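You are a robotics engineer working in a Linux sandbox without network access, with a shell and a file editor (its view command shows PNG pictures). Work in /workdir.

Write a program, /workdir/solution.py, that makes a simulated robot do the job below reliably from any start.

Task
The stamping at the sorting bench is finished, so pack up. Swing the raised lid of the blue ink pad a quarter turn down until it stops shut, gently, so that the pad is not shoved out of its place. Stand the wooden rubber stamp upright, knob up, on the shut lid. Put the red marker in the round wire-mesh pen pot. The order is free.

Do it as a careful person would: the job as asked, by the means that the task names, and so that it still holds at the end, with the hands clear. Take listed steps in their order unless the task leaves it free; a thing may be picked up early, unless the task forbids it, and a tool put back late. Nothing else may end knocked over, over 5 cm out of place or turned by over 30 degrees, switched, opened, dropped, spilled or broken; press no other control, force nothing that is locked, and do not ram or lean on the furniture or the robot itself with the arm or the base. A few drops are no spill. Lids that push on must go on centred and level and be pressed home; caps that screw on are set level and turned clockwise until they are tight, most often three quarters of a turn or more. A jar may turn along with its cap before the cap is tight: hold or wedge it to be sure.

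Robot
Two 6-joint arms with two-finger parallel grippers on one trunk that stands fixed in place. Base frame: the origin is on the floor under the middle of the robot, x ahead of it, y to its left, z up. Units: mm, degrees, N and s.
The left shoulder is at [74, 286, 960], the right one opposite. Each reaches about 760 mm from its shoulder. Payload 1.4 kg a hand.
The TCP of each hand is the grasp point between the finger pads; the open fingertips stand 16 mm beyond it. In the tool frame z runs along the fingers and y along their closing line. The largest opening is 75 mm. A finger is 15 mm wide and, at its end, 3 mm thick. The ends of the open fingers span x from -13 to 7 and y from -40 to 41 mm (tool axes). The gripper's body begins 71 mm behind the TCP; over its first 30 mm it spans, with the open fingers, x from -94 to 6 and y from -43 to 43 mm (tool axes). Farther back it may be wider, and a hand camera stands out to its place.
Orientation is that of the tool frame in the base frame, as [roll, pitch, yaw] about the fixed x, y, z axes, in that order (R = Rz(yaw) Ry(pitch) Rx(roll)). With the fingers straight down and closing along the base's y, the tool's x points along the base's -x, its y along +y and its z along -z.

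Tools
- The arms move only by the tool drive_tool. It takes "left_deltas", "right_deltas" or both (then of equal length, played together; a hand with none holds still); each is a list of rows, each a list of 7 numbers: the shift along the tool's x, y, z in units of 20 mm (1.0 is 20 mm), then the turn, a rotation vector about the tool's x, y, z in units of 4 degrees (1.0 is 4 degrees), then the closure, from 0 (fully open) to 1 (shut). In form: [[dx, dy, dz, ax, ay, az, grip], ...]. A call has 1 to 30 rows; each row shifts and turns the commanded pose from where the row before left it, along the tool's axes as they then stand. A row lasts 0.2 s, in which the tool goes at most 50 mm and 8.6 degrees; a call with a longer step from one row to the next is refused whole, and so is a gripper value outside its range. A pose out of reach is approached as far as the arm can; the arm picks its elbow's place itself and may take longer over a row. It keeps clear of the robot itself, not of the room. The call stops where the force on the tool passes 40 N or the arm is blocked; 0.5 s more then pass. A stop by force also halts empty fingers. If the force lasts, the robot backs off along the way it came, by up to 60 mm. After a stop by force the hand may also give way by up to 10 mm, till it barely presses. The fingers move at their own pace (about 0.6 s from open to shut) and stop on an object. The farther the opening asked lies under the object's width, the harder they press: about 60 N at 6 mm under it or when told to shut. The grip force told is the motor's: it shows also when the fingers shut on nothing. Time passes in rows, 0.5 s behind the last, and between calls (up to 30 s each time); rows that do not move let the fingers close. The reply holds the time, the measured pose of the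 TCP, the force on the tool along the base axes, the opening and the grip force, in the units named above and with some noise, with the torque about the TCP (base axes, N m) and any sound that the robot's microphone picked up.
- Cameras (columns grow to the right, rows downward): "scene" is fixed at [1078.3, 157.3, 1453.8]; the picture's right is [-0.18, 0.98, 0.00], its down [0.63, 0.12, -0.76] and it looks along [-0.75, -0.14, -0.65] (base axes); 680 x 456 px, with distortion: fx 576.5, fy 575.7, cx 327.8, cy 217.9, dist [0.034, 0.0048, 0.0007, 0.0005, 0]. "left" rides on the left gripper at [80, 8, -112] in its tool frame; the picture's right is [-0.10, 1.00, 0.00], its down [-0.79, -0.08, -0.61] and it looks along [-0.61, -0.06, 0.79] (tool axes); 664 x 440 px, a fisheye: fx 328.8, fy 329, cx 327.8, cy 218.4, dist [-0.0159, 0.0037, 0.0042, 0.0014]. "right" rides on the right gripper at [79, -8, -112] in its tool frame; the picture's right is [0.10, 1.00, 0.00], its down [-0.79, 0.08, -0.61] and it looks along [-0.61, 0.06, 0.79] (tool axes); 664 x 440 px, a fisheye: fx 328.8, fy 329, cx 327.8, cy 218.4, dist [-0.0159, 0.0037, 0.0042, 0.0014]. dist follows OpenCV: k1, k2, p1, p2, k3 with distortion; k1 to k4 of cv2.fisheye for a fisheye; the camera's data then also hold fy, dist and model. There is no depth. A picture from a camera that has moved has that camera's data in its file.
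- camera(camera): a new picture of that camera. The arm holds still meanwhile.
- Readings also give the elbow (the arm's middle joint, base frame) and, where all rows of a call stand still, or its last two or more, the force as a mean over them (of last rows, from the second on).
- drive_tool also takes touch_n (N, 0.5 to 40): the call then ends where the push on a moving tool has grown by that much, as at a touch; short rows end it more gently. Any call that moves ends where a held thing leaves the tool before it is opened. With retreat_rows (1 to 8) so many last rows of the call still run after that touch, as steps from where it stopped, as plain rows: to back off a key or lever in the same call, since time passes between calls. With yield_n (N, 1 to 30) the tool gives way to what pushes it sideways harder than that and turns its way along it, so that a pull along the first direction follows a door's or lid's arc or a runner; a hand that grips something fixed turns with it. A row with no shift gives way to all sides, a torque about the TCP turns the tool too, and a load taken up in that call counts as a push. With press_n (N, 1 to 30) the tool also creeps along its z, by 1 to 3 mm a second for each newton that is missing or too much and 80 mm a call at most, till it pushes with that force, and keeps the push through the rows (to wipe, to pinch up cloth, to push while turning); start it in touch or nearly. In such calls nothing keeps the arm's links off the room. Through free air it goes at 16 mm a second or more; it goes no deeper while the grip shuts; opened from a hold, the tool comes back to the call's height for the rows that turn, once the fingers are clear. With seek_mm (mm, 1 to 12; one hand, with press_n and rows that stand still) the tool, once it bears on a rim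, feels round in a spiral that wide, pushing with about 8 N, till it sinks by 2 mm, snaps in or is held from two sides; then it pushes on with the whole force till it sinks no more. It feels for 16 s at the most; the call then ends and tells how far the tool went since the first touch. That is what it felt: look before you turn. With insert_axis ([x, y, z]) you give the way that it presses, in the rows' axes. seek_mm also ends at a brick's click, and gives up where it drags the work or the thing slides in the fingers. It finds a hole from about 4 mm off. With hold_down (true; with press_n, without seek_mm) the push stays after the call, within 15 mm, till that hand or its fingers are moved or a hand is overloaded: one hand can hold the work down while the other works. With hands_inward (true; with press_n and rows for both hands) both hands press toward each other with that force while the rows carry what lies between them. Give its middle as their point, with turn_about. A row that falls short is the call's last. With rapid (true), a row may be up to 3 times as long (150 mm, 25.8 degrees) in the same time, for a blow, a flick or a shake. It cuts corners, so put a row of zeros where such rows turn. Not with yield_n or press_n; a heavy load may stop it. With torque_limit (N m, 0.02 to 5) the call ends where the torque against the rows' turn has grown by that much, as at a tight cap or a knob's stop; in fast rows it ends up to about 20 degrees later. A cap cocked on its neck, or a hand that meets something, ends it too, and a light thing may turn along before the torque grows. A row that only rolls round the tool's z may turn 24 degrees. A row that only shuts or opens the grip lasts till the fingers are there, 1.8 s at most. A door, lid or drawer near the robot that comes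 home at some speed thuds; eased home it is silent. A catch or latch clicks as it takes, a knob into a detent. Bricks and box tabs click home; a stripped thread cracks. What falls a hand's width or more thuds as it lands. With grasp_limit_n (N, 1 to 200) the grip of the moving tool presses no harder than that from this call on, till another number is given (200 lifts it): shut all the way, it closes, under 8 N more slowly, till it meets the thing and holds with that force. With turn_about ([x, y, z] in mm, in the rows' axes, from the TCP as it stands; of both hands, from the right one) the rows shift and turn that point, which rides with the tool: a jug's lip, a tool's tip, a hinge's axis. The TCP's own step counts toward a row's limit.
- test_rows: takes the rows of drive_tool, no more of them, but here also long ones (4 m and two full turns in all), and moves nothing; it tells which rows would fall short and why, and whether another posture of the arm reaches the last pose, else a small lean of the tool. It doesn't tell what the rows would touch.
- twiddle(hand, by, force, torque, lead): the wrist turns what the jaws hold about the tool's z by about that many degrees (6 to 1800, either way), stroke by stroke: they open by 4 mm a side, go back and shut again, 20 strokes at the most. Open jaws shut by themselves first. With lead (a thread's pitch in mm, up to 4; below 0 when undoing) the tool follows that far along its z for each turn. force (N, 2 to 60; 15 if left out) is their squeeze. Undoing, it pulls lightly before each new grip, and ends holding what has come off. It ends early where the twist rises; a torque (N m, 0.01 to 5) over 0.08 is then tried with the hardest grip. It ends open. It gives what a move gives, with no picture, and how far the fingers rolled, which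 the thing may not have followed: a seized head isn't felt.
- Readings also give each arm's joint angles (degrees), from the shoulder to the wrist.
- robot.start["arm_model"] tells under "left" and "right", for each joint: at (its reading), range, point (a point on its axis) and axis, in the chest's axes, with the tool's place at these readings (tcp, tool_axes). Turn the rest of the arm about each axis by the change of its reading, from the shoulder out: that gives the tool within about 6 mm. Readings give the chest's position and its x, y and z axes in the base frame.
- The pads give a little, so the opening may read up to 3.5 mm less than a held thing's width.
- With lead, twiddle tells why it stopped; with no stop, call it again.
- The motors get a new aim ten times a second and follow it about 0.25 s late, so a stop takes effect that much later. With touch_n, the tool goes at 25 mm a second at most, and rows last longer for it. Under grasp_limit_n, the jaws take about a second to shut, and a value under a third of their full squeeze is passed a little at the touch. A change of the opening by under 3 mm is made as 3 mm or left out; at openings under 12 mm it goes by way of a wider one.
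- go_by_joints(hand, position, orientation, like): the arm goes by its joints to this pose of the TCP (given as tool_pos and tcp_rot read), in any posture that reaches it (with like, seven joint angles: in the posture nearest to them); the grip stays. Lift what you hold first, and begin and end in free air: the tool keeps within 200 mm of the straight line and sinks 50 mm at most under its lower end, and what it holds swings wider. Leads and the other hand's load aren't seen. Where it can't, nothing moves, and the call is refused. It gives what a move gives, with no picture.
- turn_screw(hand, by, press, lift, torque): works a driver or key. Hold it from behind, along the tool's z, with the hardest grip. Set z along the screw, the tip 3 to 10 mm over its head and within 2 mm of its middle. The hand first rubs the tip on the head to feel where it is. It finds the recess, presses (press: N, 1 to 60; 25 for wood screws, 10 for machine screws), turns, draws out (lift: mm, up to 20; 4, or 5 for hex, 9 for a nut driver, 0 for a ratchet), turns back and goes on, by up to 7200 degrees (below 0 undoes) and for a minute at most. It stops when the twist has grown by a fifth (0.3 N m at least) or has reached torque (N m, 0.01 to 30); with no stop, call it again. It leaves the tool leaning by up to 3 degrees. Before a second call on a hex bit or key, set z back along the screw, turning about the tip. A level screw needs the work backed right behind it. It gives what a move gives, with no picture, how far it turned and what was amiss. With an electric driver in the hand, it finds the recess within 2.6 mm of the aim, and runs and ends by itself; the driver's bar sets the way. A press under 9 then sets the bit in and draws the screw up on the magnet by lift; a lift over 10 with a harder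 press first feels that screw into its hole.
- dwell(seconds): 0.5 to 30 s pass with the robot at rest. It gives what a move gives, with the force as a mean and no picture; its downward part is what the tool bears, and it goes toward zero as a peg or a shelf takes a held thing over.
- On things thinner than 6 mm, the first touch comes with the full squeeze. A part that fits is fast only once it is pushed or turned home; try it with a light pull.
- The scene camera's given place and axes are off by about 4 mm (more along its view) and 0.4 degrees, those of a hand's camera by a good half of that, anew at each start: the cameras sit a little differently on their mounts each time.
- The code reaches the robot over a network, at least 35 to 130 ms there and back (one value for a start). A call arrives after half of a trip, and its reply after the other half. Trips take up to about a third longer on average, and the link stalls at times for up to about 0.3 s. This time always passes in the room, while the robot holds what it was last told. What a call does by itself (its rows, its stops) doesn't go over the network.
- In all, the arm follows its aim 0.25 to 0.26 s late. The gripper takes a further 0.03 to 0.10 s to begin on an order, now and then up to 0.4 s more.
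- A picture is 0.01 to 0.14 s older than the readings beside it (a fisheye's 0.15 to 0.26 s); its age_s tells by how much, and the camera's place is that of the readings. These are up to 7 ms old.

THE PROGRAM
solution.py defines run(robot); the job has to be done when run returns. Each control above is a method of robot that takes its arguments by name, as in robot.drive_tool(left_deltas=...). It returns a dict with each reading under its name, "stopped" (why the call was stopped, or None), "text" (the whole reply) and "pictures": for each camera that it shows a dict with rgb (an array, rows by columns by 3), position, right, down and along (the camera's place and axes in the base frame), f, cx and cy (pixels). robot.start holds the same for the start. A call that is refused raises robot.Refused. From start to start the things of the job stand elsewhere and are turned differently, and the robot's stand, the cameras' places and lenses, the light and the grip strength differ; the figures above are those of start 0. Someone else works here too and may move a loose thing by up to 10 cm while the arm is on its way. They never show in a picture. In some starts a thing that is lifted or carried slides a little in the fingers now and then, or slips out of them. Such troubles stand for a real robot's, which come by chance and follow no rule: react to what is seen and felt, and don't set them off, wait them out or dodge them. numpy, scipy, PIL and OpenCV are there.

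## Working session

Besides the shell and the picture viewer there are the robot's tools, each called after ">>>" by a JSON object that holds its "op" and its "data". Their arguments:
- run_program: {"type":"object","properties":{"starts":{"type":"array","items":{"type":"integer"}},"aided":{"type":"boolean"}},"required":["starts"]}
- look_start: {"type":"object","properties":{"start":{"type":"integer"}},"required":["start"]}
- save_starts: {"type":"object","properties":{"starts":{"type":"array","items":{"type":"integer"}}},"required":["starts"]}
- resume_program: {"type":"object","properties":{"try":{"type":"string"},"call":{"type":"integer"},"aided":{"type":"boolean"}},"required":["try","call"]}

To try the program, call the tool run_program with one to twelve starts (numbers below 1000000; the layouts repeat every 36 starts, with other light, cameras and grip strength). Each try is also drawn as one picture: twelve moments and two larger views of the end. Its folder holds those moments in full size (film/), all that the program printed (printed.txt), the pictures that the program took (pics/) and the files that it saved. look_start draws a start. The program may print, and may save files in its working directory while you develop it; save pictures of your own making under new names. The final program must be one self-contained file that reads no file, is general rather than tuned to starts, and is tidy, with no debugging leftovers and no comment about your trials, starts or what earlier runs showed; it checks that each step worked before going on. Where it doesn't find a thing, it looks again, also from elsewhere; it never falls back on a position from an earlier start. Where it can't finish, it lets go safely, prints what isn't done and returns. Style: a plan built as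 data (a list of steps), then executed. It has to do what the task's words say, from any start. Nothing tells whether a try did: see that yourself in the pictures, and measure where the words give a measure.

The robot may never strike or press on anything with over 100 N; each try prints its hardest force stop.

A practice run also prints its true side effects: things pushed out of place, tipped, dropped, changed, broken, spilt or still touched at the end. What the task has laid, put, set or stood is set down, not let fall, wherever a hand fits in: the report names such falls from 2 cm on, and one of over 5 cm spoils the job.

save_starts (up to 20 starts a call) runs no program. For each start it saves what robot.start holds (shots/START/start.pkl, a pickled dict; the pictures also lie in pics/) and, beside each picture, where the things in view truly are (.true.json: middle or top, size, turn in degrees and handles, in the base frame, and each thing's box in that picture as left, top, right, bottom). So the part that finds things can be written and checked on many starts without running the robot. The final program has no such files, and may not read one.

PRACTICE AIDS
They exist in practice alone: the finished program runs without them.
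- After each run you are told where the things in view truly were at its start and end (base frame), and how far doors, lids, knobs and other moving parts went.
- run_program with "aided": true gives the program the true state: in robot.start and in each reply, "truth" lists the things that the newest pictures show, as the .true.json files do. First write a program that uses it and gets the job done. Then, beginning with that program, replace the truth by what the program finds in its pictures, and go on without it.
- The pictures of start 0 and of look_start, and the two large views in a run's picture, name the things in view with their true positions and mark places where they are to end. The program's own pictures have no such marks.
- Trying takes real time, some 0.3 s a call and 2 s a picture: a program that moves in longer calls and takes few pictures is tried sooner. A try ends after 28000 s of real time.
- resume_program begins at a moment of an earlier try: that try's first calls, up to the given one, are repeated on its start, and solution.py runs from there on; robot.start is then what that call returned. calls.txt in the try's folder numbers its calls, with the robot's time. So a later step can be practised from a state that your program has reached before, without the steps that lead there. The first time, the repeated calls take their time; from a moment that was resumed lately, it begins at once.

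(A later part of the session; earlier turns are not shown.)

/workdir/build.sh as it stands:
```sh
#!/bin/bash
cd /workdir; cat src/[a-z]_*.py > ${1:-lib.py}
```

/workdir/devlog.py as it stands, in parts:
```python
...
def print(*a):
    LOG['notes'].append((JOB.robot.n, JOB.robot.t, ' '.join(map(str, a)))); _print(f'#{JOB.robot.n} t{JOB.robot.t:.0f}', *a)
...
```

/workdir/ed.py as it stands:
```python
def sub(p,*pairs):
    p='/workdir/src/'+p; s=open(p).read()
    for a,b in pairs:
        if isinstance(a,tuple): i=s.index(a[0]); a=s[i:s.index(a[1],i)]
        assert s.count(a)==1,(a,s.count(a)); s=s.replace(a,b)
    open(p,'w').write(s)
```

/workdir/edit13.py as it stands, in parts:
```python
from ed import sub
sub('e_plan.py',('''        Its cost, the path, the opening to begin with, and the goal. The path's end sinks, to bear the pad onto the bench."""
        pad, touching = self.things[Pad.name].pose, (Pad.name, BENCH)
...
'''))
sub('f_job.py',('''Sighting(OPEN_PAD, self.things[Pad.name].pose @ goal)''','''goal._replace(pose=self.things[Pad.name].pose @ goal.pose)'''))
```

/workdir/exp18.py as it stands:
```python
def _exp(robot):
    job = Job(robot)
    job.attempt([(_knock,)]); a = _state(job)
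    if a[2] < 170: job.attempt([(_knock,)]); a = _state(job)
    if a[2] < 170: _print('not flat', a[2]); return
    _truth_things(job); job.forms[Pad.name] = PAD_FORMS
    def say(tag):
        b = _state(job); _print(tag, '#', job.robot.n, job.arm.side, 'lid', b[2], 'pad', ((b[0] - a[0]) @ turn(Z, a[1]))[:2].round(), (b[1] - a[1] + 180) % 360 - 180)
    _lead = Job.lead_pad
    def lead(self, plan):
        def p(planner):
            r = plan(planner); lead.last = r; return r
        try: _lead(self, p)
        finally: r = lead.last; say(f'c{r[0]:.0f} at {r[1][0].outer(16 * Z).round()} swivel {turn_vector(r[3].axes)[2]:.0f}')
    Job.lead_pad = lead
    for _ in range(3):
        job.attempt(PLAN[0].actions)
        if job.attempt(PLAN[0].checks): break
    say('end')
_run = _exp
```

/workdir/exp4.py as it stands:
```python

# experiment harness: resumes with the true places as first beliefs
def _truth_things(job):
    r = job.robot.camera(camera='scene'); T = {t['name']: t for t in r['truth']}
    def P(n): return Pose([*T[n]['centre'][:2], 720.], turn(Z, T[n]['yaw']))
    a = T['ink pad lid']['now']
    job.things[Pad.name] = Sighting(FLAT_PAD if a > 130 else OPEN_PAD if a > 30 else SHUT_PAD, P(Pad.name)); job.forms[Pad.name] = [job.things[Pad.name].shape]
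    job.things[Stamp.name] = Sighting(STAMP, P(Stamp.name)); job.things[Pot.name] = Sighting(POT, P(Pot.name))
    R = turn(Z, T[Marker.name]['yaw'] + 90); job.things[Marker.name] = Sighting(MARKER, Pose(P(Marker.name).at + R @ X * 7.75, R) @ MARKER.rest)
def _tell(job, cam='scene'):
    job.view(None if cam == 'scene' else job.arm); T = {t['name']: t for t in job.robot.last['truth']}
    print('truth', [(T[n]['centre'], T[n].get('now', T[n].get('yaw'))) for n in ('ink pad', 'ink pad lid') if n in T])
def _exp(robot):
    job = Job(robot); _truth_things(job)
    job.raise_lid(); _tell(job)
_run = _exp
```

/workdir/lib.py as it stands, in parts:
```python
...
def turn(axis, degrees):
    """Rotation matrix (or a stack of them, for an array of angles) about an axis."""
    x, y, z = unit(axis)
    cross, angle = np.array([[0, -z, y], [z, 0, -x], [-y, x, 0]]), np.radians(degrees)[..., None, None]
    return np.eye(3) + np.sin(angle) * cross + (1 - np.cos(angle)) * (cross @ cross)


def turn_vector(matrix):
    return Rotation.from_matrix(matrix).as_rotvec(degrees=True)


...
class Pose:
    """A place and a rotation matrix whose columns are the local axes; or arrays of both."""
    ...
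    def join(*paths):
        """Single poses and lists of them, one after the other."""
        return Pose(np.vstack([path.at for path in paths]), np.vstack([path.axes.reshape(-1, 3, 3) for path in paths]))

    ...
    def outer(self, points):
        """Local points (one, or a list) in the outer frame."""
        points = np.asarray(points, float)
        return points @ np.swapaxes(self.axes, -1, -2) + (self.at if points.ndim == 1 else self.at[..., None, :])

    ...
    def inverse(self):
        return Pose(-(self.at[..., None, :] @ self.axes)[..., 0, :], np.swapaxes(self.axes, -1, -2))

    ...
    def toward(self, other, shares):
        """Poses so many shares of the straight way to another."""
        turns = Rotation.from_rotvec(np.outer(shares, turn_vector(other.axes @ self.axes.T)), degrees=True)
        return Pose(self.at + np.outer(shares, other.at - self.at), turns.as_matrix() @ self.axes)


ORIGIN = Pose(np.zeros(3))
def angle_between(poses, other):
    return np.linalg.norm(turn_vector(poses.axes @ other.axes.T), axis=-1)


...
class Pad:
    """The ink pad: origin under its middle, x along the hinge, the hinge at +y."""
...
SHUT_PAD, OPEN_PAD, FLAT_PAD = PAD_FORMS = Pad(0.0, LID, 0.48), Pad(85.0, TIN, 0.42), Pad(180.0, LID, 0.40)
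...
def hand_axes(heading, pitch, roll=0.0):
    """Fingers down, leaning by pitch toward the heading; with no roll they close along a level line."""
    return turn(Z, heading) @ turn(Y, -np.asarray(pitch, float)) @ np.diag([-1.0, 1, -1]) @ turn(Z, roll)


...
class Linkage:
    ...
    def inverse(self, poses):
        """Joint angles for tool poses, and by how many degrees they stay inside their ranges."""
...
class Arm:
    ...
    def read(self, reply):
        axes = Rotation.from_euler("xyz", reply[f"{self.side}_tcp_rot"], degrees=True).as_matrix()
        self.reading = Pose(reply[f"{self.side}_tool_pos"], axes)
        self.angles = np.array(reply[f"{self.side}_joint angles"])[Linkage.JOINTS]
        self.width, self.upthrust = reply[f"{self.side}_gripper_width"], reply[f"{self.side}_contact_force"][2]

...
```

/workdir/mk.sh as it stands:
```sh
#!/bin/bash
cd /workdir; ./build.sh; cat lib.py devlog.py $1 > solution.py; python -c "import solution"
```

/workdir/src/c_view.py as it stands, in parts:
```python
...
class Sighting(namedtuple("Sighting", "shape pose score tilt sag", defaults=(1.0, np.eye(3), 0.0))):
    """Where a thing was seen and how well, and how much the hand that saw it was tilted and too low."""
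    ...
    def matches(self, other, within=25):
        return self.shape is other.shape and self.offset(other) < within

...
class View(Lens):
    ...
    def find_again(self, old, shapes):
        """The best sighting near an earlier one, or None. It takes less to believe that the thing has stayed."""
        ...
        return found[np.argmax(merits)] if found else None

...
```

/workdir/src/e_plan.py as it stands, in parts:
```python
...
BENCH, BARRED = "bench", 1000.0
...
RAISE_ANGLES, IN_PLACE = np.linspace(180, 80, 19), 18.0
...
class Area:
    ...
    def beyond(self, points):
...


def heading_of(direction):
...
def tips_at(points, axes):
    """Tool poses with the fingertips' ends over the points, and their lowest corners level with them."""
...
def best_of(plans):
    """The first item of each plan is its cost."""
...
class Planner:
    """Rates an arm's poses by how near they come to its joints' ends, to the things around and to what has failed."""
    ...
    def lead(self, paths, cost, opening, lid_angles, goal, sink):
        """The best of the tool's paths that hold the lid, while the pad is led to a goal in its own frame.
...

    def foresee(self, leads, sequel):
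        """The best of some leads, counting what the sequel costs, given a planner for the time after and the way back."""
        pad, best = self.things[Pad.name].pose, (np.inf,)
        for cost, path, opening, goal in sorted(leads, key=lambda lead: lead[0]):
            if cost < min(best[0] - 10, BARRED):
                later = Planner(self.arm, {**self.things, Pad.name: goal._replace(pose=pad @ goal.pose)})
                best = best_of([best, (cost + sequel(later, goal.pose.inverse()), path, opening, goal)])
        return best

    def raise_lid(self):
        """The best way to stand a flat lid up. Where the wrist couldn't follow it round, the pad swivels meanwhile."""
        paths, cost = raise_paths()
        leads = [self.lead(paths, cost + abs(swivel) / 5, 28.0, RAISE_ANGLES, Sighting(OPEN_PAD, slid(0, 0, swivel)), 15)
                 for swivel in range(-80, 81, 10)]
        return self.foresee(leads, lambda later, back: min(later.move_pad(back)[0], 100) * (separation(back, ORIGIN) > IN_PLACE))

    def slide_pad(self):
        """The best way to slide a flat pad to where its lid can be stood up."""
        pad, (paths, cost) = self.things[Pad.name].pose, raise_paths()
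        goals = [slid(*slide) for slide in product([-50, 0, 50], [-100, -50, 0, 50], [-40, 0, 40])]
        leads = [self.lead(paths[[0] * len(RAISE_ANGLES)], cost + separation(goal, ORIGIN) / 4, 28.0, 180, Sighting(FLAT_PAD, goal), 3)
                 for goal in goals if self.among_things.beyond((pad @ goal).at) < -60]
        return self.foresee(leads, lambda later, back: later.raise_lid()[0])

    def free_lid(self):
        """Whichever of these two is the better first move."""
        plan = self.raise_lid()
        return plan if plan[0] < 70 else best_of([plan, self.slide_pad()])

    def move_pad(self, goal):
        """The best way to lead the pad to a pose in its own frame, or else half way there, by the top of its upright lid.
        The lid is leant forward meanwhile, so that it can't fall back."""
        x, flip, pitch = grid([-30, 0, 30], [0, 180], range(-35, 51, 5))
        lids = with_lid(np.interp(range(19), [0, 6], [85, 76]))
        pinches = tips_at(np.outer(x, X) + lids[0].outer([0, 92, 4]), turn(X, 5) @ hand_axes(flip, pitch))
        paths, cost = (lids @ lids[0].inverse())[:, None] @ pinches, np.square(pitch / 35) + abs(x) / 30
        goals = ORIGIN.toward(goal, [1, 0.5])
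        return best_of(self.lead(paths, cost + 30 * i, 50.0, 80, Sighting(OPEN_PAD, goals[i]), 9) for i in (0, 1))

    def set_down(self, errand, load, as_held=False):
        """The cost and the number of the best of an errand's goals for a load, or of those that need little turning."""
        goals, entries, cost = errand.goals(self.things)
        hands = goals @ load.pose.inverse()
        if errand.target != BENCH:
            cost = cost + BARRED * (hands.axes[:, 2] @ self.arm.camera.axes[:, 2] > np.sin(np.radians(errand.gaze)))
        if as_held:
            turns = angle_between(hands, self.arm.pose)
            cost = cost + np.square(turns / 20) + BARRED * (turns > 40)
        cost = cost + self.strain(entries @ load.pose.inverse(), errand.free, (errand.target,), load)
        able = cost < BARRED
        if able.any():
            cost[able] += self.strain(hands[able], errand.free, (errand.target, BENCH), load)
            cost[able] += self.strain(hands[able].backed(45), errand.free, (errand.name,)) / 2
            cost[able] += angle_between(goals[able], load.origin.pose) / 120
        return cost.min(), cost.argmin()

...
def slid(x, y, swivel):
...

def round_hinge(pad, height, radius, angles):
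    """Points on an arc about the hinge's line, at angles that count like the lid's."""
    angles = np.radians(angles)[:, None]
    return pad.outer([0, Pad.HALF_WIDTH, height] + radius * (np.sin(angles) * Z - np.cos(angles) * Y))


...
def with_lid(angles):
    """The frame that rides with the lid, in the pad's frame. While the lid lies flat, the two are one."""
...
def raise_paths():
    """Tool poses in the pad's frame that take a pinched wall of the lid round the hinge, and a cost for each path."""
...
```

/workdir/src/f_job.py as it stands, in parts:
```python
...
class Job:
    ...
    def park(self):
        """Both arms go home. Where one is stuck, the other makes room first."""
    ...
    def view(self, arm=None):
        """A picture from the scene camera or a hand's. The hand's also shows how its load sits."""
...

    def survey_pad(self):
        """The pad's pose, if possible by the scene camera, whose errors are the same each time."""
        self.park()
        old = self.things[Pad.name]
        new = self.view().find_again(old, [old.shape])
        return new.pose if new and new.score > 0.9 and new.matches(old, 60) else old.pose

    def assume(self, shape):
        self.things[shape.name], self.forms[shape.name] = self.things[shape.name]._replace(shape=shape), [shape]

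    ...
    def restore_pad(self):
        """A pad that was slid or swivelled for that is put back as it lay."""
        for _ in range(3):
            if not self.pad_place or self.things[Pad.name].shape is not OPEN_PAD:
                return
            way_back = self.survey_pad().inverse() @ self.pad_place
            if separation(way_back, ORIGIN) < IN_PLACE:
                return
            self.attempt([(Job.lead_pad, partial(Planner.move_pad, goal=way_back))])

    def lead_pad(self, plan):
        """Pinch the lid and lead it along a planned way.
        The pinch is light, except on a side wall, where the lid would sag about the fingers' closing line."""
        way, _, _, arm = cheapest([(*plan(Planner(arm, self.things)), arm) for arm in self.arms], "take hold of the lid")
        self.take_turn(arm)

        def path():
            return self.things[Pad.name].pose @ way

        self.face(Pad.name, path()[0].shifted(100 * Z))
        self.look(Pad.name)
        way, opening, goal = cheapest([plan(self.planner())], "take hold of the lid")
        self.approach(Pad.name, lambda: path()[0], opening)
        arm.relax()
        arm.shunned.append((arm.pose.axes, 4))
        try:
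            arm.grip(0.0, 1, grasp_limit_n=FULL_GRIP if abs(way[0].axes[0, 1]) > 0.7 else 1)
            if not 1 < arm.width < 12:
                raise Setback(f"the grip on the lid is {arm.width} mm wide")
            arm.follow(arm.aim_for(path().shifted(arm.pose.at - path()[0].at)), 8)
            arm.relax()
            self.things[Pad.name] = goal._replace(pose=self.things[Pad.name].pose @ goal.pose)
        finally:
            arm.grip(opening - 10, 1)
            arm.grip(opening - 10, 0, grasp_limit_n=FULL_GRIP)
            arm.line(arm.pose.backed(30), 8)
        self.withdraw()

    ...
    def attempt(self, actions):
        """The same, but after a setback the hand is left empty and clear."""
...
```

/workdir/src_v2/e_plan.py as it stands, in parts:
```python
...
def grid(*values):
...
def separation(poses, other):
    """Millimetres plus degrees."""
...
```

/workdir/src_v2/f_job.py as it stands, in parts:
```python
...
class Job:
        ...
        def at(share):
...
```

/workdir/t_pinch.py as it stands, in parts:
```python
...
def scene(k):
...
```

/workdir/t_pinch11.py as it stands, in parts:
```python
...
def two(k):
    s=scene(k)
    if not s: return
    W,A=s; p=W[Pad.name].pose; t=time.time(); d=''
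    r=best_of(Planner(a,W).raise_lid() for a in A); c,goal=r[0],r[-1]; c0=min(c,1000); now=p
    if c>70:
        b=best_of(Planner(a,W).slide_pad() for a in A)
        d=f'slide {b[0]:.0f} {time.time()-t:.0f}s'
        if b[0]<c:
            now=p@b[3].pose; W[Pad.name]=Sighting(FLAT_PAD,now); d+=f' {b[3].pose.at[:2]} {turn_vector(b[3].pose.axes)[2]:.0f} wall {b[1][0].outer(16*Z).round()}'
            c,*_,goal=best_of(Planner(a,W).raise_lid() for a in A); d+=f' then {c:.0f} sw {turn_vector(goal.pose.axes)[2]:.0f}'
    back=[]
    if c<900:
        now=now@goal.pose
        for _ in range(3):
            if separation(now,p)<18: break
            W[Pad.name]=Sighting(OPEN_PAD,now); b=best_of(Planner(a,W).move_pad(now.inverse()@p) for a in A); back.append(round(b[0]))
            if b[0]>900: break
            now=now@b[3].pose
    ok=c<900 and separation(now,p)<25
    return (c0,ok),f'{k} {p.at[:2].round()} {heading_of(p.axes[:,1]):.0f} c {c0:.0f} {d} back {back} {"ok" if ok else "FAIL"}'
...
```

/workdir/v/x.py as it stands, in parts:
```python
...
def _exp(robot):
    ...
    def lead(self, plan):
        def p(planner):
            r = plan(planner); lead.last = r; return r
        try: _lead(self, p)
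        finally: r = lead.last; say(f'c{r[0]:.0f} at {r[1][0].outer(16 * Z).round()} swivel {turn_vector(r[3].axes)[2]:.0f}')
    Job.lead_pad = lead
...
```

```bash
cd /workdir; sed -i 's/swivel {turn_vector(r\[3\].axes)\[2\]:.0f}/to {_sn(r[3].shape)} {r[3].pose.at[:2].round()} {turn_vector(r[3].pose.axes)[2]:.0f}/' exp18.py; cat exp4.py exp12.py exp18.py > v/x.py; ./mk.sh v/x.py
```

```text
(no output)
```

>>> {"op": "run_program", "data": {"starts": [1,10,13,18,23], "aided": true}}

```text
start 1: the program ran to its end; ended at 34 s after 13 calls; force stops 0; side effects: none; picture: runs/073_start1/film.png
truly, at the start (base frame, mm): ink pad lid middle [550.0, -60.0, 764.0], turned to 85.0 degrees (shut 0.0, open 180.0); rubber stamp middle [424.0, -219.0, 759.0], turned -111.0 degrees; ink pad middle [544.0, -98.0, 726.0], turned -9.0 degrees; red marker middle [565.0, 5.0, 727.0], turned -90.0 degrees; pen pot middle [436.0, 238.0, 769.0], turned 91.0 degrees
truly, at the end (base frame, mm): ink pad lid middle [555.0, -26.0, 731.0], turned to 166.1 degrees (shut 0.0, open 180.0); rubber stamp middle [424.0, -219.0, 759.0], turned -111.0 degrees; ink pad middle [544.0, -98.0, 726.0], turned -9.0 degrees; red marker middle [565.0, 5.0, 727.0], turned -90.0 degrees; pen pot middle [436.0, 238.0, 769.0], turned 91.0 degrees
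truly, parts that move: ink pad lid turns from 0 (shut) to 180 (open) degrees: 85 at the start, 85 to 166.1 on the way, 166.1 at the end
not flat 166.1

start 10: the program ran to its end; ended at 333 s after 175 calls; force stops 0; side effects: ink pad was pushed out of place; picture: runs/073_start10/film.png
truly, at the start (base frame, mm): ink pad lid middle [557.0, -147.0, 764.0], turned to 85.0 degrees (shut 0.0, open 180.0); rubber stamp middle [438.0, -238.0, 759.0], turned -116.0 degrees; ink pad middle [596.0, -149.0, 726.0], turned 86.0 degrees; red marker middle [614.0, -45.0, 727.0], turned -90.0 degrees; pen pot middle [471.0, 187.0, 769.0], turned 58.0 degrees
truly, at the end (base frame, mm): ink pad lid middle [634.0, -152.0, 733.0], turned to -0.0 degrees (shut 0.0, open 180.0); rubber stamp middle [438.0, -238.0, 759.0], turned -116.0 degrees; ink pad middle [634.0, -152.0, 726.0], turned 137.0 degrees; red marker middle [614.0, -45.0, 727.0], turned -90.0 degrees; pen pot middle [471.0, 187.0, 769.0], turned 58.0 degrees; marker cap middle [681.0, -45.0, 727.0], turned -90.0 degrees; oblong clear tub middle [849.0, -109.0, 754.0], turned -92.0 degrees; oblong transfer offcut middle [850.0, -377.0, 725.0], its own corners [[835.0, -352.0, 724.0], [837.0, -404.0, 724.0], [865.0, -403.0, 724.0], [863.0, -351.0, 724.0]], 100% lying open; cut-out transfer middle [873.0, -361.0, 725.0], its own corners [[846.0, -336.0, 724.0], [847.0, -385.0, 726.0], [899.0, -367.0, 724.0], [899.0, -354.0, 724.0]], 100% lying open; pointed transfer offcut middle [886.0, -411.0, 724.0], its own corners [[871.0, -401.0, 724.0], [871.0, -401.0, 724.0], [897.0, -423.0, 724.0], [900.0, -402.0, 724.0]], 100% lying open; yellow paper scrap middle [894.0, 72.0, 724.0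], its own corners [[886.0, 76.0, 724.0], [893.0, 63.0, 724.0], [903.0, 69.0, 724.0], [896.0, 82.0, 724.0]], 100% lying open; yellow paper scrap middle [931.0, 58.0, 724.0], its own corners [[928.0, 67.0, 724.0], [923.0, 53.0, 724.0], [934.0, 49.0, 724.0], [939.0, 63.0, 724.0]], 100% lying open
truly, parts that move: ink pad lid turns from 0 (shut) to 180 (open) degrees: 85 at the start, -0 to 180 on the way, -0 at the end
c45 at [ 34. 106.   6.] to FLAT_PAD [0. 0.] 40 # 38 left lid 180.0 pad [3. 1.] 39.0
c28 at [ 34. 106.   6.] to OPEN_PAD [0. 0.] 30 # 48 left lid 180.0 pad [-62. -45.] 20.0
#48 t99 setback: the ink pad has been moved
#53 t109 setback: the lid is not seen to be shut
c48 at [ 34. 106.   1.] to FLAT_PAD [50.  0.] 40 # 82 right lid 180.0 pad [-15. -29.] 59.0
c22 at [  0. 106.   5.] to OPEN_PAD [0. 0.] 50 # 110 right lid 88.0 pad [-20. -47.] 101.0
c40 at [ 0. 35. 69.] to OPEN_PAD [ 22. -17.] -50 # 139 right lid 86.8 pad [ -0. -38.] 51.0
c2131 at [-30.  35.  69.] to OPEN_PAD [14. 10.] -26 # 141 right lid 86.8 pad [ -0. -38.] 51.0
#141 t277 setback: there is no free way to take hold of the lid
c2131 at [-30.  35.  69.] to OPEN_PAD [14. 10.] -26 # 142 right lid 86.8 pad [ -0. -38.] 51.0
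#142 t277 setback: there is no free way to take hold of the lid
end # 166 right lid -0.0 pad [ -0. -39.] 51.0

start 13: the program ran to its end; ended at 38 s after 15 calls; force stops 0; side effects: none; picture: runs/073_start13/film.png
truly, at the start (base frame, mm): ink pad lid middle [202.0, -490.0, 764.0], turned to 85.0 degrees (shut 0.0, open 180.0); rubber stamp middle [139.0, -519.0, 759.0], turned -116.0 degrees; ink pad middle [223.0, -457.0, 726.0], turned 147.0 degrees; red marker middle [403.0, -325.0, 727.0], turned -135.0 degrees; pen pot middle [467.0, -70.0, 769.0], turned 7.0 degrees; marker cap middle [450.0, -372.0, 727.0], turned -135.0 degrees; oblong clear tub middle [523.0, -536.0, 754.0], turned -137.0 degrees
truly, at the end (base frame, mm): ink pad lid middle [190.0, -509.0, 755.0], turned to 123.7 degrees (shut 0.0, open 180.0); rubber stamp middle [138.0, -520.0, 759.0], turned -116.0 degrees; ink pad middle [223.0, -457.0, 726.0], turned 147.0 degrees; red marker middle [403.0, -325.0, 727.0], turned -135.0 degrees; pen pot middle [467.0, -70.0, 769.0], turned 7.0 degrees; oblong transfer offcut middle [335.0, -727.0, 725.0], its own corners [[342.0, -698.0, 724.0], [307.0, -736.0, 724.0], [327.0, -755.0, 724.0], [363.0, -717.0, 724.0]], 100% lying open; marker cap middle [450.0, -372.0, 727.0], turned -135.0 degrees; cut-out transfer middle [363.0, -731.0, 725.0], its own corners [[361.0, -695.0, 724.0], [327.0, -730.0, 726.0], [376.0, -753.0, 724.0], [385.0, -744.0, 724.0]], 100% lying open; oblong clear tub middle [523.0, -536.0, 754.0], turned -137.0 degrees; pointed transfer offcut middle [337.0, -776.0, 724.0], its own corners [[333.0, -758.0, 724.0], [333.0, -758.0, 724.0], [335.0, -792.0, 724.0], [352.0, -779.0,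 724.0]], 100% lying open
truly, parts that move: ink pad lid turns from 0 (shut) to 180 (open) degrees: 85 at the start, 85 to 123.7 on the way, 123.7 at the end
not flat 123.7

start 18: the program ran to its end; ended at 229 s after 103 calls; force stops 0; side effects: none; picture: runs/073_start18/film.png
truly, at the start (base frame, mm): ink pad lid middle [468.0, -172.0, 764.0], turned to 85.0 degrees (shut 0.0, open 180.0); rubber stamp middle [332.0, -325.0, 759.0], turned -75.0 degrees; ink pad middle [429.0, -174.0, 726.0], turned -87.0 degrees; red marker middle [465.0, 5.0, 727.0], turned -90.0 degrees; pen pot middle [350.0, 139.0, 769.0], turned -155.0 degrees; marker cap middle [531.0, 5.0, 727.0], turned -90.0 degrees
truly, at the end (base frame, mm): ink pad lid middle [420.0, -176.0, 733.0], turned to -0.0 degrees (shut 0.0, open 180.0); rubber stamp middle [332.0, -325.0, 759.0], turned -75.0 degrees; ink pad middle [420.0, -176.0, 726.0], turned -84.0 degrees; red marker middle [465.0, 5.0, 727.0], turned -90.0 degrees; pen pot middle [350.0, 139.0, 769.0], turned -155.0 degrees; marker cap middle [531.0, 5.0, 727.0], turned -90.0 degrees; oblong clear tub middle [699.0, -59.0, 754.0], turned -92.0 degrees; oblong transfer offcut middle [700.0, -327.0, 725.0], its own corners [[685.0, -302.0, 724.0], [687.0, -354.0, 724.0], [715.0, -353.0, 724.0], [713.0, -301.0, 724.0]], 100% lying open; cut-out transfer middle [723.0, -311.0, 725.0], its own corners [[696.0, -286.0, 724.0], [697.0, -335.0, 726.0], [749.0, -317.0, 724.0], [749.0, -304.0, 724.0]], 100% lying open; pointed transfer offcut middle [736.0, -361.0, 724.0], its own corners [[721.0, -351.0, 724.0], [721.0, -351.0, 724.0], [747.0, -373.0, 724.0], [750.0, -352.0, 724.0]], 100% lying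 open
truly, parts that move: ink pad lid turns from 0 (shut) to 180 (open) degrees: 85 at the start, -0 to 180 on the way, -0 at the end
c23 at [-34. 106.   2.] to OPEN_PAD [0. 0.] -40 # 44 right lid 81.3 pad [  3. -10.] -35.0
c0 at [ 0. 35. 66.] to OPEN_PAD [  3. -11.] 39 # 68 right lid 71.5 pad [  1. -10.] 3.0
end # 99 right lid -0.0 pad [  1. -10.] 3.0

start 23: the program ran to its end; ended at 380 s after 176 calls; force stops 0; side effects: none; picture: runs/073_start23/film.png
truly, at the start (base frame, mm): ink pad lid middle [567.0, -233.0, 764.0], turned to 85.0 degrees (shut 0.0, open 180.0); rubber stamp middle [388.0, -290.0, 759.0], turned 69.0 degrees; ink pad middle [528.0, -233.0, 726.0], turned -90.0 degrees; red marker middle [565.0, 5.0, 727.0], turned -90.0 degrees; pen pot middle [422.0, 99.0, 769.0], turned 52.0 degrees
truly, at the end (base frame, mm): ink pad lid middle [524.0, -231.0, 733.0], turned to -0.0 degrees (shut 0.0, open 180.0); rubber stamp middle [388.0, -290.0, 759.0], turned 69.0 degrees; ink pad middle [524.0, -231.0, 726.0], turned -90.0 degrees; red marker middle [565.0, 5.0, 727.0], turned -90.0 degrees; pen pot middle [422.0, 99.0, 769.0], turned 52.0 degrees; marker cap middle [631.0, 5.0, 727.0], turned -90.0 degrees; oblong clear tub middle [799.0, -59.0, 754.0], turned -92.0 degrees
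truly, parts that move: ink pad lid turns from 0 (shut) to 180 (open) degrees: 85 at the start, -0 to 180 on the way, -0 at the end
c47 at [-54.  82.   4.] to FLAT_PAD [0. 0.] 40 # 39 right lid 180.0 pad [ 8. 16.] 39.0
c30 at [-34. 106.   6.] to OPEN_PAD [0. 0.] -30 # 50 right lid 180.0 pad [-52. -18.] 23.0
#50 t113 setback: the ink pad is not where it was
#55 t139 setback: the lid is not seen to be shut
c51 at [-54.  82.   3.] to FLAT_PAD [0. 0.] 40 # 84 right lid 180.0 pad [-54.  -6.] 60.0
c12 at [-34. 106.   6.] to OPEN_PAD [0. 0.] -20 # 113 left lid 85.6 pad [-51.  10.] 41.0
c0 at [ 0. 35. 67.] to OPEN_PAD [ 32. -46.] -42 # 142 right lid 75.5 pad [-2. -7.] 0.0
end # 169 right lid -0.0 pad [-2. -5.] 0.0
```

```bash
cd /workdir; export OMP_NUM_THREADS=1 OPENBLAS_NUM_THREADS=1; python - <<'E'
from ed import sub
sub('e_plan.py',('''lambda later, back: min(later.move_pad(back)[0], 100) * (separation(back, ORIGIN) > IN_PLACE))''','''Planner.cost_to_go)'''),
('''        """The best way to lead the pad to a pose in its own frame, or else half way there, by the top of its upright lid.''','''        """The best way to lead the pad to a pose in its own frame, by the top of its upright lid.'''),
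('''        goals = ORIGIN.toward(goal, [1, 0.5])
        return best_of(self.lead(paths, cost + 30 * i, 50.0, 80, Sighting(OPEN_PAD, goals[i]), 9) for i in (0, 1))
''','''        return self.lead(paths, cost, 50.0, 80, Sighting(OPEN_PAD, goal), 9)

    def cost_to_go(self, goal):
        return min(15 + self.move_pad(goal)[0], 120) if separation(goal, ORIGIN) > IN_PLACE else 0

    def move_pad_toward(self, goal):
        """The same, or only a part of the way where that is easier."""
        stops = [goal, ORIGIN.toward(goal, [0.5])[0], Pose(goal.at), Pose(np.zeros(3), goal.axes)]
        leads = [self.move_pad(stop) for stop in stops if stop is goal or separation(stop, ORIGIN) > IN_PLACE]
        return self.foresee(leads, lambda later, back: later.cost_to_go(back @ goal))
'''),('plan[0] < 70','plan[0] < 80'))
sub('f_job.py',('partial(Planner.move_pad,','partial(Planner.move_pad_toward,'))
s=open('t_pinch11.py').read().replace('.move_pad(now','.move_pad_toward(now').replace('>70','>80')
open('t_pinch11.py','w').write(s)
E
./build.sh; timeout 570 python t_pinch11.py "[13,37,111]+list(range(190,270))" | cut -c1-150; tail -n +12 v/scene2.txt
```

```text
1000 (28) | ink pad 1.08/0.59 -1,5,-1 
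1007 (35) | ink pad 0.86/0.37 5,3,0 
1009 (1) | ink pad 1.18/0.41 -12,-7,0 
1014 (6) | ink pad 1.05/0.64 -1,4,-1 
1016 (8) | ink pad 1.03/0.23 -4,9,-2 
2000 (20) | ink pad 0.84/0.43 -2,-4,-1 
2003 (23) | ink pad 1.15/0.47 7,-2,-0 | rubber stamp 1.14/0.49 7,-3,2 
2005 (25) | ink pad 1.16/0.68 3,-3,-0 
2010 (30) | ink pad 0.86/0.54 -2,-2,1 
2017 (1) | rubber stamp 2.40/1.23 2,-4,1 
2018 (2) | ink pad 1.12/0.67 12,5,-1 
2025 (9) | ink pad 1.89/1.22 1,1,-0 | rubber stamp 2.05/1.27 -2,-1,-3 multiprocessing.pool.RemoteTraceback: 
"""
Traceback (most recent call last):
  File "/workdir/t_pinch11.py", line 18, in two
    W[Pad.name]=Sighting(OPEN_PAD,now); b=best_of(Planner(a,W).move_pad_toward(now.inverse()@p) for a in A); back.append(round(b[0]))
                                                                                                                         ~~~~~^^^^^^
OverflowError: cannot convert float infinity to integer
"""

The above exception was the direct cause of the following exception:

Traceback (most recent call last):
  File "/workdir/t_pinch11.py", line 26, in <module>
    for s in p.imap(two,eval(sys.argv[1])):
             ~~~~~~^^^^^^^^^^^^^^^^^^^^^^^
OverflowError: cannot convert float infinity to integer
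```

```bash
cd /workdir; export OMP_NUM_THREADS=1 OPENBLAS_NUM_THREADS=1; sed -i 's/back.append(round(b\[0\]))/back.append(round(min(b[0],999)))/' t_pinch11.py; timeout 570 python t_pinch11.py "[13,37,111]+list(range(190,270))" | cut -c1-150; tail -n +24 v/scene2.txt
```

```text
13 [ 218. -368.] -114 c 161 slide 56 15s [0. 0.] 40 wall [-34. 106.   4.] then 36 sw 0 back [999] FAIL
111 [496. -63.] 162 c 1000 slide 67 5s [50.  0.] 40 wall [ 34. 106.   5.] then 39 sw 60 back [121, 121, 6] ok
198 [ 355. -222.] -9 c 1000 slide 68 22s [-50. -50.] -40 wall [-34. 106.   2.] then 36 sw 10 back [0] ok
200 [ 220. -453.] 56 c 1000 slide 49 10s [ 0. 50.] 40 wall [ 34. 106.   3.] then 23 sw 0 back [0] ok
206 [424. -10.] -82 c 1000 slide 53 18s [-50.  50.] -40 wall [  0. 106.   5.] then 21 sw 0 back [0] ok
221 [590. -41.] -173 c 149 slide 48 7s [0. 0.] 40 wall [ 34. 106.   4.] then 35 sw 30 back [122, 999] FAIL
222 [371. -87.] -48 c 1000 slide 34 18s [-50.   0.] 0 wall [  0. 106.   2.] then 18 sw 10 back [0] ok
229 [ 215. -366.] -138 c 1000 slide 64 17s [-50. -50.] 0 wall [-54.  82.   4.] then 25 sw 0 back [120, 999] FAIL
233 [ 547. -159.] -175 c 140 slide 47 13s [50.  0.] 40 wall [-34. 106.   6.] then 15 sw 10 back [121, 123, 999] FAIL
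234 [ 368. -214.] -4 c 152 slide 63 25s [0. 0.] -40 wall [-34. 106.   2.] then 44 sw 0 back [0] ok
239 [ 485. -185.] 6 c 1000 slide 59 25s [-50.   0.] -40 wall [-54.  82.   4.] then 21 sw -10 back [0] ok
245 [ 553. -205.] -165 c 140 slide 46 13s [50.  0.] 40 wall [ 34. 106.   6.] then 12 sw 10 back [120, 121, 999] FAIL
265 [ 238. -371.] -133 c 1000 slide 61 11s [-50. -50.] 0 wall [-54.  82.   1.] then 28 sw 0 back [0] ok
73 0.9315068493150684 [ 14.  22.  40.  55. 142.]
2029 (13) | rubber stamp !!0.50/0.50 40,754,-18 
2030 (14) | pen pot 0.92/0.01 14,-17,0 
2031 (15) | rubber stamp 0.75/0.43 -3,-5,1 
2035 (19) | rubber stamp 2.50/1.31 9,6,-1 
2037 (21) | rubber stamp !!2.52/2.52 7,-26,0 
2038 (22) | ink pad 1.71/1.22 3,-1,-0 
```

```bash
cd /workdir; export OMP_NUM_THREADS=1 OPENBLAS_NUM_THREADS=1; python - <<'E'
s=open('src/e_plan.py').read()
a=s.index('    def foresee(self'); b=s.index('    def set_down(self, errand')
s=s[:a]+'''    # Below, home is the pose at which the pad is to end, in the frame that it has now.

    def foresee(self, leads, sequel, home):
        """The best of some leads, counting the cost of what has to follow each."""
        pad, best = self.things[Pad.name].pose, (np.inf,)
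        for cost, path, opening, goal in sorted(leads, key=lambda lead: lead[0]):
            if cost < min(best[0] - 10, BARRED):
                later = Planner(self.arm, {**self.things, Pad.name: goal._replace(pose=pad @ goal.pose)})
                best = best_of([best, (cost + sequel(later, goal.pose.inverse() @ home), path, opening, goal)])
        return best

    def raise_lid(self, home):
        """The best way to stand a flat lid up. Where the wrist couldn't follow it round, the pad swivels meanwhile."""
        paths, cost = raise_paths()
        leads = [self.lead(paths, cost + abs(swivel) / 5, 28.0, RAISE_ANGLES, Sighting(OPEN_PAD, slid(0, 0, swivel)), 15)
                 for swivel in range(-80, 81, 10)]
        return self.foresee(leads, Planner.cost_to_go, home)

    def raise_or_slide(self, home):
        """The same, unless it is better first to slide the flat pad to where that is easier."""
        pad, (paths, cost), direct = self.things[Pad.name].pose, raise_paths(), self.raise_lid(home)
        if direct[0] < 80:
            return direct
        goals = [slid(*slide) for slide in product([-40, 0, 40], [-80, -40, 0, 40], [-40, 0, 40])]
        leads = [self.lead(paths[[0] * len(RAISE_ANGLES)], cost + separation(goal, ORIGIN) / 4, 28.0, 180, Sighting(FLAT_PAD, goal), 3)
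                 for goal in goals if self.among_things.beyond((pad @ goal).at) < -60]
        return best_of([direct, self.foresee(leads, lambda later, home: later.raise_lid(home)[0], home)])

    def move_pad(self, goal):
        """The best way to lead the pad by the top of its upright lid, which is leant forward so that it can't fall back."""
        x, flip, pitch = grid([-30, 0, 30], [0, 180], range(-35, 51, 5))
        lids = with_lid(np.interp(range(19), [0, 6], [85, 76]))
        pinches = tips_at(np.outer(x, X) + lids[0].outer([0, 92, 4]), turn(X, 5) @ hand_axes(flip, pitch))
        paths, cost = (lids @ lids[0].inverse())[:, None] @ pinches, np.square(pitch / 35) + abs(x) / 30
        return self.lead(paths, cost, 50.0, 80, Sighting(OPEN_PAD, goal), 9)

    def cost_to_go(self, home):
        return min(15 + self.move_pad(home)[0], 3 * astray(home)) if astray(home) > IN_PLACE else 0

    def move_pad_home(self, home):
        """All the way, or a part of it where that is easier."""
        stops = [ORIGIN.toward(home, [0.5])[0], Pose(home.at), Pose(np.zeros(3), home.axes)]
        leads = [self.move_pad(stop) for stop in [home, *(stop for stop in stops if astray(stop) > IN_PLACE)]]
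        return self.foresee(leads, Planner.cost_to_go, home)

'''+s[b:]
s=s.replace('''def round_hinge(''','''def astray(home):
    """How far the pad is from its home, in mm; a degree counts for more."""
    return max(np.linalg.norm(home.at), 1.5 * angle_between(home, ORIGIN))


def round_hinge(''')
open('src/e_plan.py','w').write(s)
s=open('src/f_job.py').read()
a=s.index('    def raise_lid(self'); b=s.index('    def lead_pad(self')
s=s[:a]+'''    def raise_lid(self):
        """A lid that has fallen flat open offers nothing to push on, so it is first stood up."""
        self.forms[Pad.name] = PAD_FORMS
        for plan in (Planner.raise_or_slide, Planner.raise_lid):
            if self.things[Pad.name].shape is FLAT_PAD:
                self.lead_pad(partial(plan, home=self.pad_home()))

    def restore_pad(self):
        """A pad that was slid or swivelled for that is put back as it lay."""
        for _ in range(3):
            if not self.pad_place or self.things[Pad.name].shape is not OPEN_PAD or astray(home := self.pad_home()) < IN_PLACE:
                return
            self.attempt([(Job.lead_pad, partial(Planner.move_pad_home, home=home))])

'''+s[b:]
a=s.index('    def survey_pad(self'); b=s.index('    def assume(self')
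s=s[:a]+'''    def pad_home(self):
        """The pose that the pad had before it was first handled, in the frame that it has now.
        Both are best taken from the scene camera, whose errors are the same each time."""
        self.park()
        old = self.things[Pad.name]
        new = self.view().find_again(old, [old.shape])
        pose = new.pose if new and new.score > 0.9 and new.matches(old, 60) else old.pose
        self.pad_place = self.pad_place or pose
        return pose.inverse() @ self.pad_place

'''+s[b:]
open('src/f_job.py','w').write(s)
E
cat > t_pinch11.py <<'E'
from t_pinch import *
def two(k):
    s=scene(k)
    if not s: return
    W,A=s; p=now=W[Pad.name].pose; t=time.time(); d=[]
    for f in [Planner.raise_or_slide,Planner.raise_lid]+3*[Planner.move_pad_home]:
        home=now.inverse()@p; flat=W[Pad.name].shape is FLAT_PAD
        if flat!=(f is not Planner.move_pad_home) or not flat and astray(home)<IN_PLACE: continue
        b=best_of(f(Planner(a,W),home) for a in A)
        if b[0]>=BARRED: d.append('barred'); break
        g=b[3]; now=now@g.pose; W[Pad.name]=g._replace(pose=now); d.append(f'{b[0]:.0f}{"F" if g.shape is FLAT_PAD else "O"}({g.pose.at[0]:.0f},{g.pose.at[1]:.0f},{turn_vector(g.pose.axes)[2]:.0f})')
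    ok=W[Pad.name].shape is OPEN_PAD and astray(now.inverse()@p)<41
    return (len(d),ok),f'{k} {p.at[:2].round()} {heading_of(p.axes[:,1]):.0f} {" ".join(d)} {time.time()-t:.0f}s {"ok" if ok else "FAIL"}'
if __name__=='__main__':
    R=[]
    with mp.Pool(2) as p:
        for s in p.imap(two,eval(sys.argv[1])):
            if s:
                R.append(s[0])
                if s[0][0]>2 or not s[0][1] or 'barred' in s[1] or 'F(' in s[1]: print(s[1],flush=True)
    R=np.array(R); print(len(R),R[:,1].mean(),np.bincount(R[:,0]))
E
./build.sh; timeout 575 python t_pinch11.py "[13,37,111,221,229,233,245,7,23,54,131,162,198,234,239]" | cut -c1-150; tail -n +30 v/scene2.txt
```

```text
13 [ 218. -368.] -114 190F(-40,0,-40) 155O(0,0,20) 60O(19,7,10) barred 24s ok
111 [496. -63.] 162 97F(40,0,40) 65O(0,0,-80) 0O(-31,-26,40) 7s ok
221 [590. -41.] -173 239F(-40,40,40) 210O(0,0,0) 92O(2,-28,-20) 92O(12,-26,0) barred 14s ok
229 [ 215. -366.] -138 231F(-40,-40,0) 195O(0,0,0) 85O(20,20,0) barred 25s ok
233 [ 547. -159.] -175 156O(0,0,30) 73O(0,0,-15) barred 19s ok
245 [ 553. -205.] -165 158O(0,0,30) 70O(0,0,-15) barred 17s ok
7 [363. -74.] 2 55F(0,40,0) 42O(0,0,-40) 0O(26,-31,40) 16s ok
23 [ 465. -182.] 11 64F(0,0,40) 15O(0,0,-30) 30s ok
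54 [ 360. -142.] -10 53F(0,0,-40) 40O(0,0,30) 41s ok
131 [ 452. -253.] 1 64F(0,40,40) 39O(0,0,-50) 0O(7,-39,10) 15s ok
162 [ 380. -133.] 7 50F(0,0,40) 34O(0,0,-30) 48s ok
198 [ 355. -222.] -9 83F(-40,0,-40) 58O(0,0,0) 0O(31,26,40) 27s ok
234 [ 368. -214.] -4 78F(0,0,-40) 59O(0,0,0) 0O(0,0,40) 28s ok
239 [ 485. -185.] 6 49F(0,0,40) 14O(0,0,-30) 17s ok
15 1.0 [0 0 5 7 2 1]
2044 (28) | ink pad 1.01/0.68 4,13,0 
2047 (31) | ink pad 0.96/0.74 -3,-1,0 
2048 (32) | ink pad 1.03/0.55 -5,-1,0 
2054 (2) | ink pad 1.04/0.53 -1,-5,-1 
2055 (3) | rubber stamp 0.58/0.34 -1,-5,4 
2058 (6) | rubber stamp 2.55/1.28 -8,-1,-0 
```

```bash
cd /workdir; export OMP_NUM_THREADS=1 OPENBLAS_NUM_THREADS=1; sleep 240; tail -n +36 v/scene2.txt; pkill -f t_scene2; ./mk.sh
```

```text
2059 (7) | ink pad 1.06/0.57 -9,1,1 
2065 (13) | rubber stamp !!0.58/0.58 653,375,50 
2070 (18) | rubber stamp 2.48/1.25 4,-5,-1 
2072 (20) | pen pot !!0.43/0.43 87,-115,0 
2082 (30) | ink pad 1.03/0.39 2,5,0 
2089 (1) | ink pad 1.18/0.72 3,13,0 
2090 (2) | ink pad 0.90/0.69 -1,-9,-0 
```

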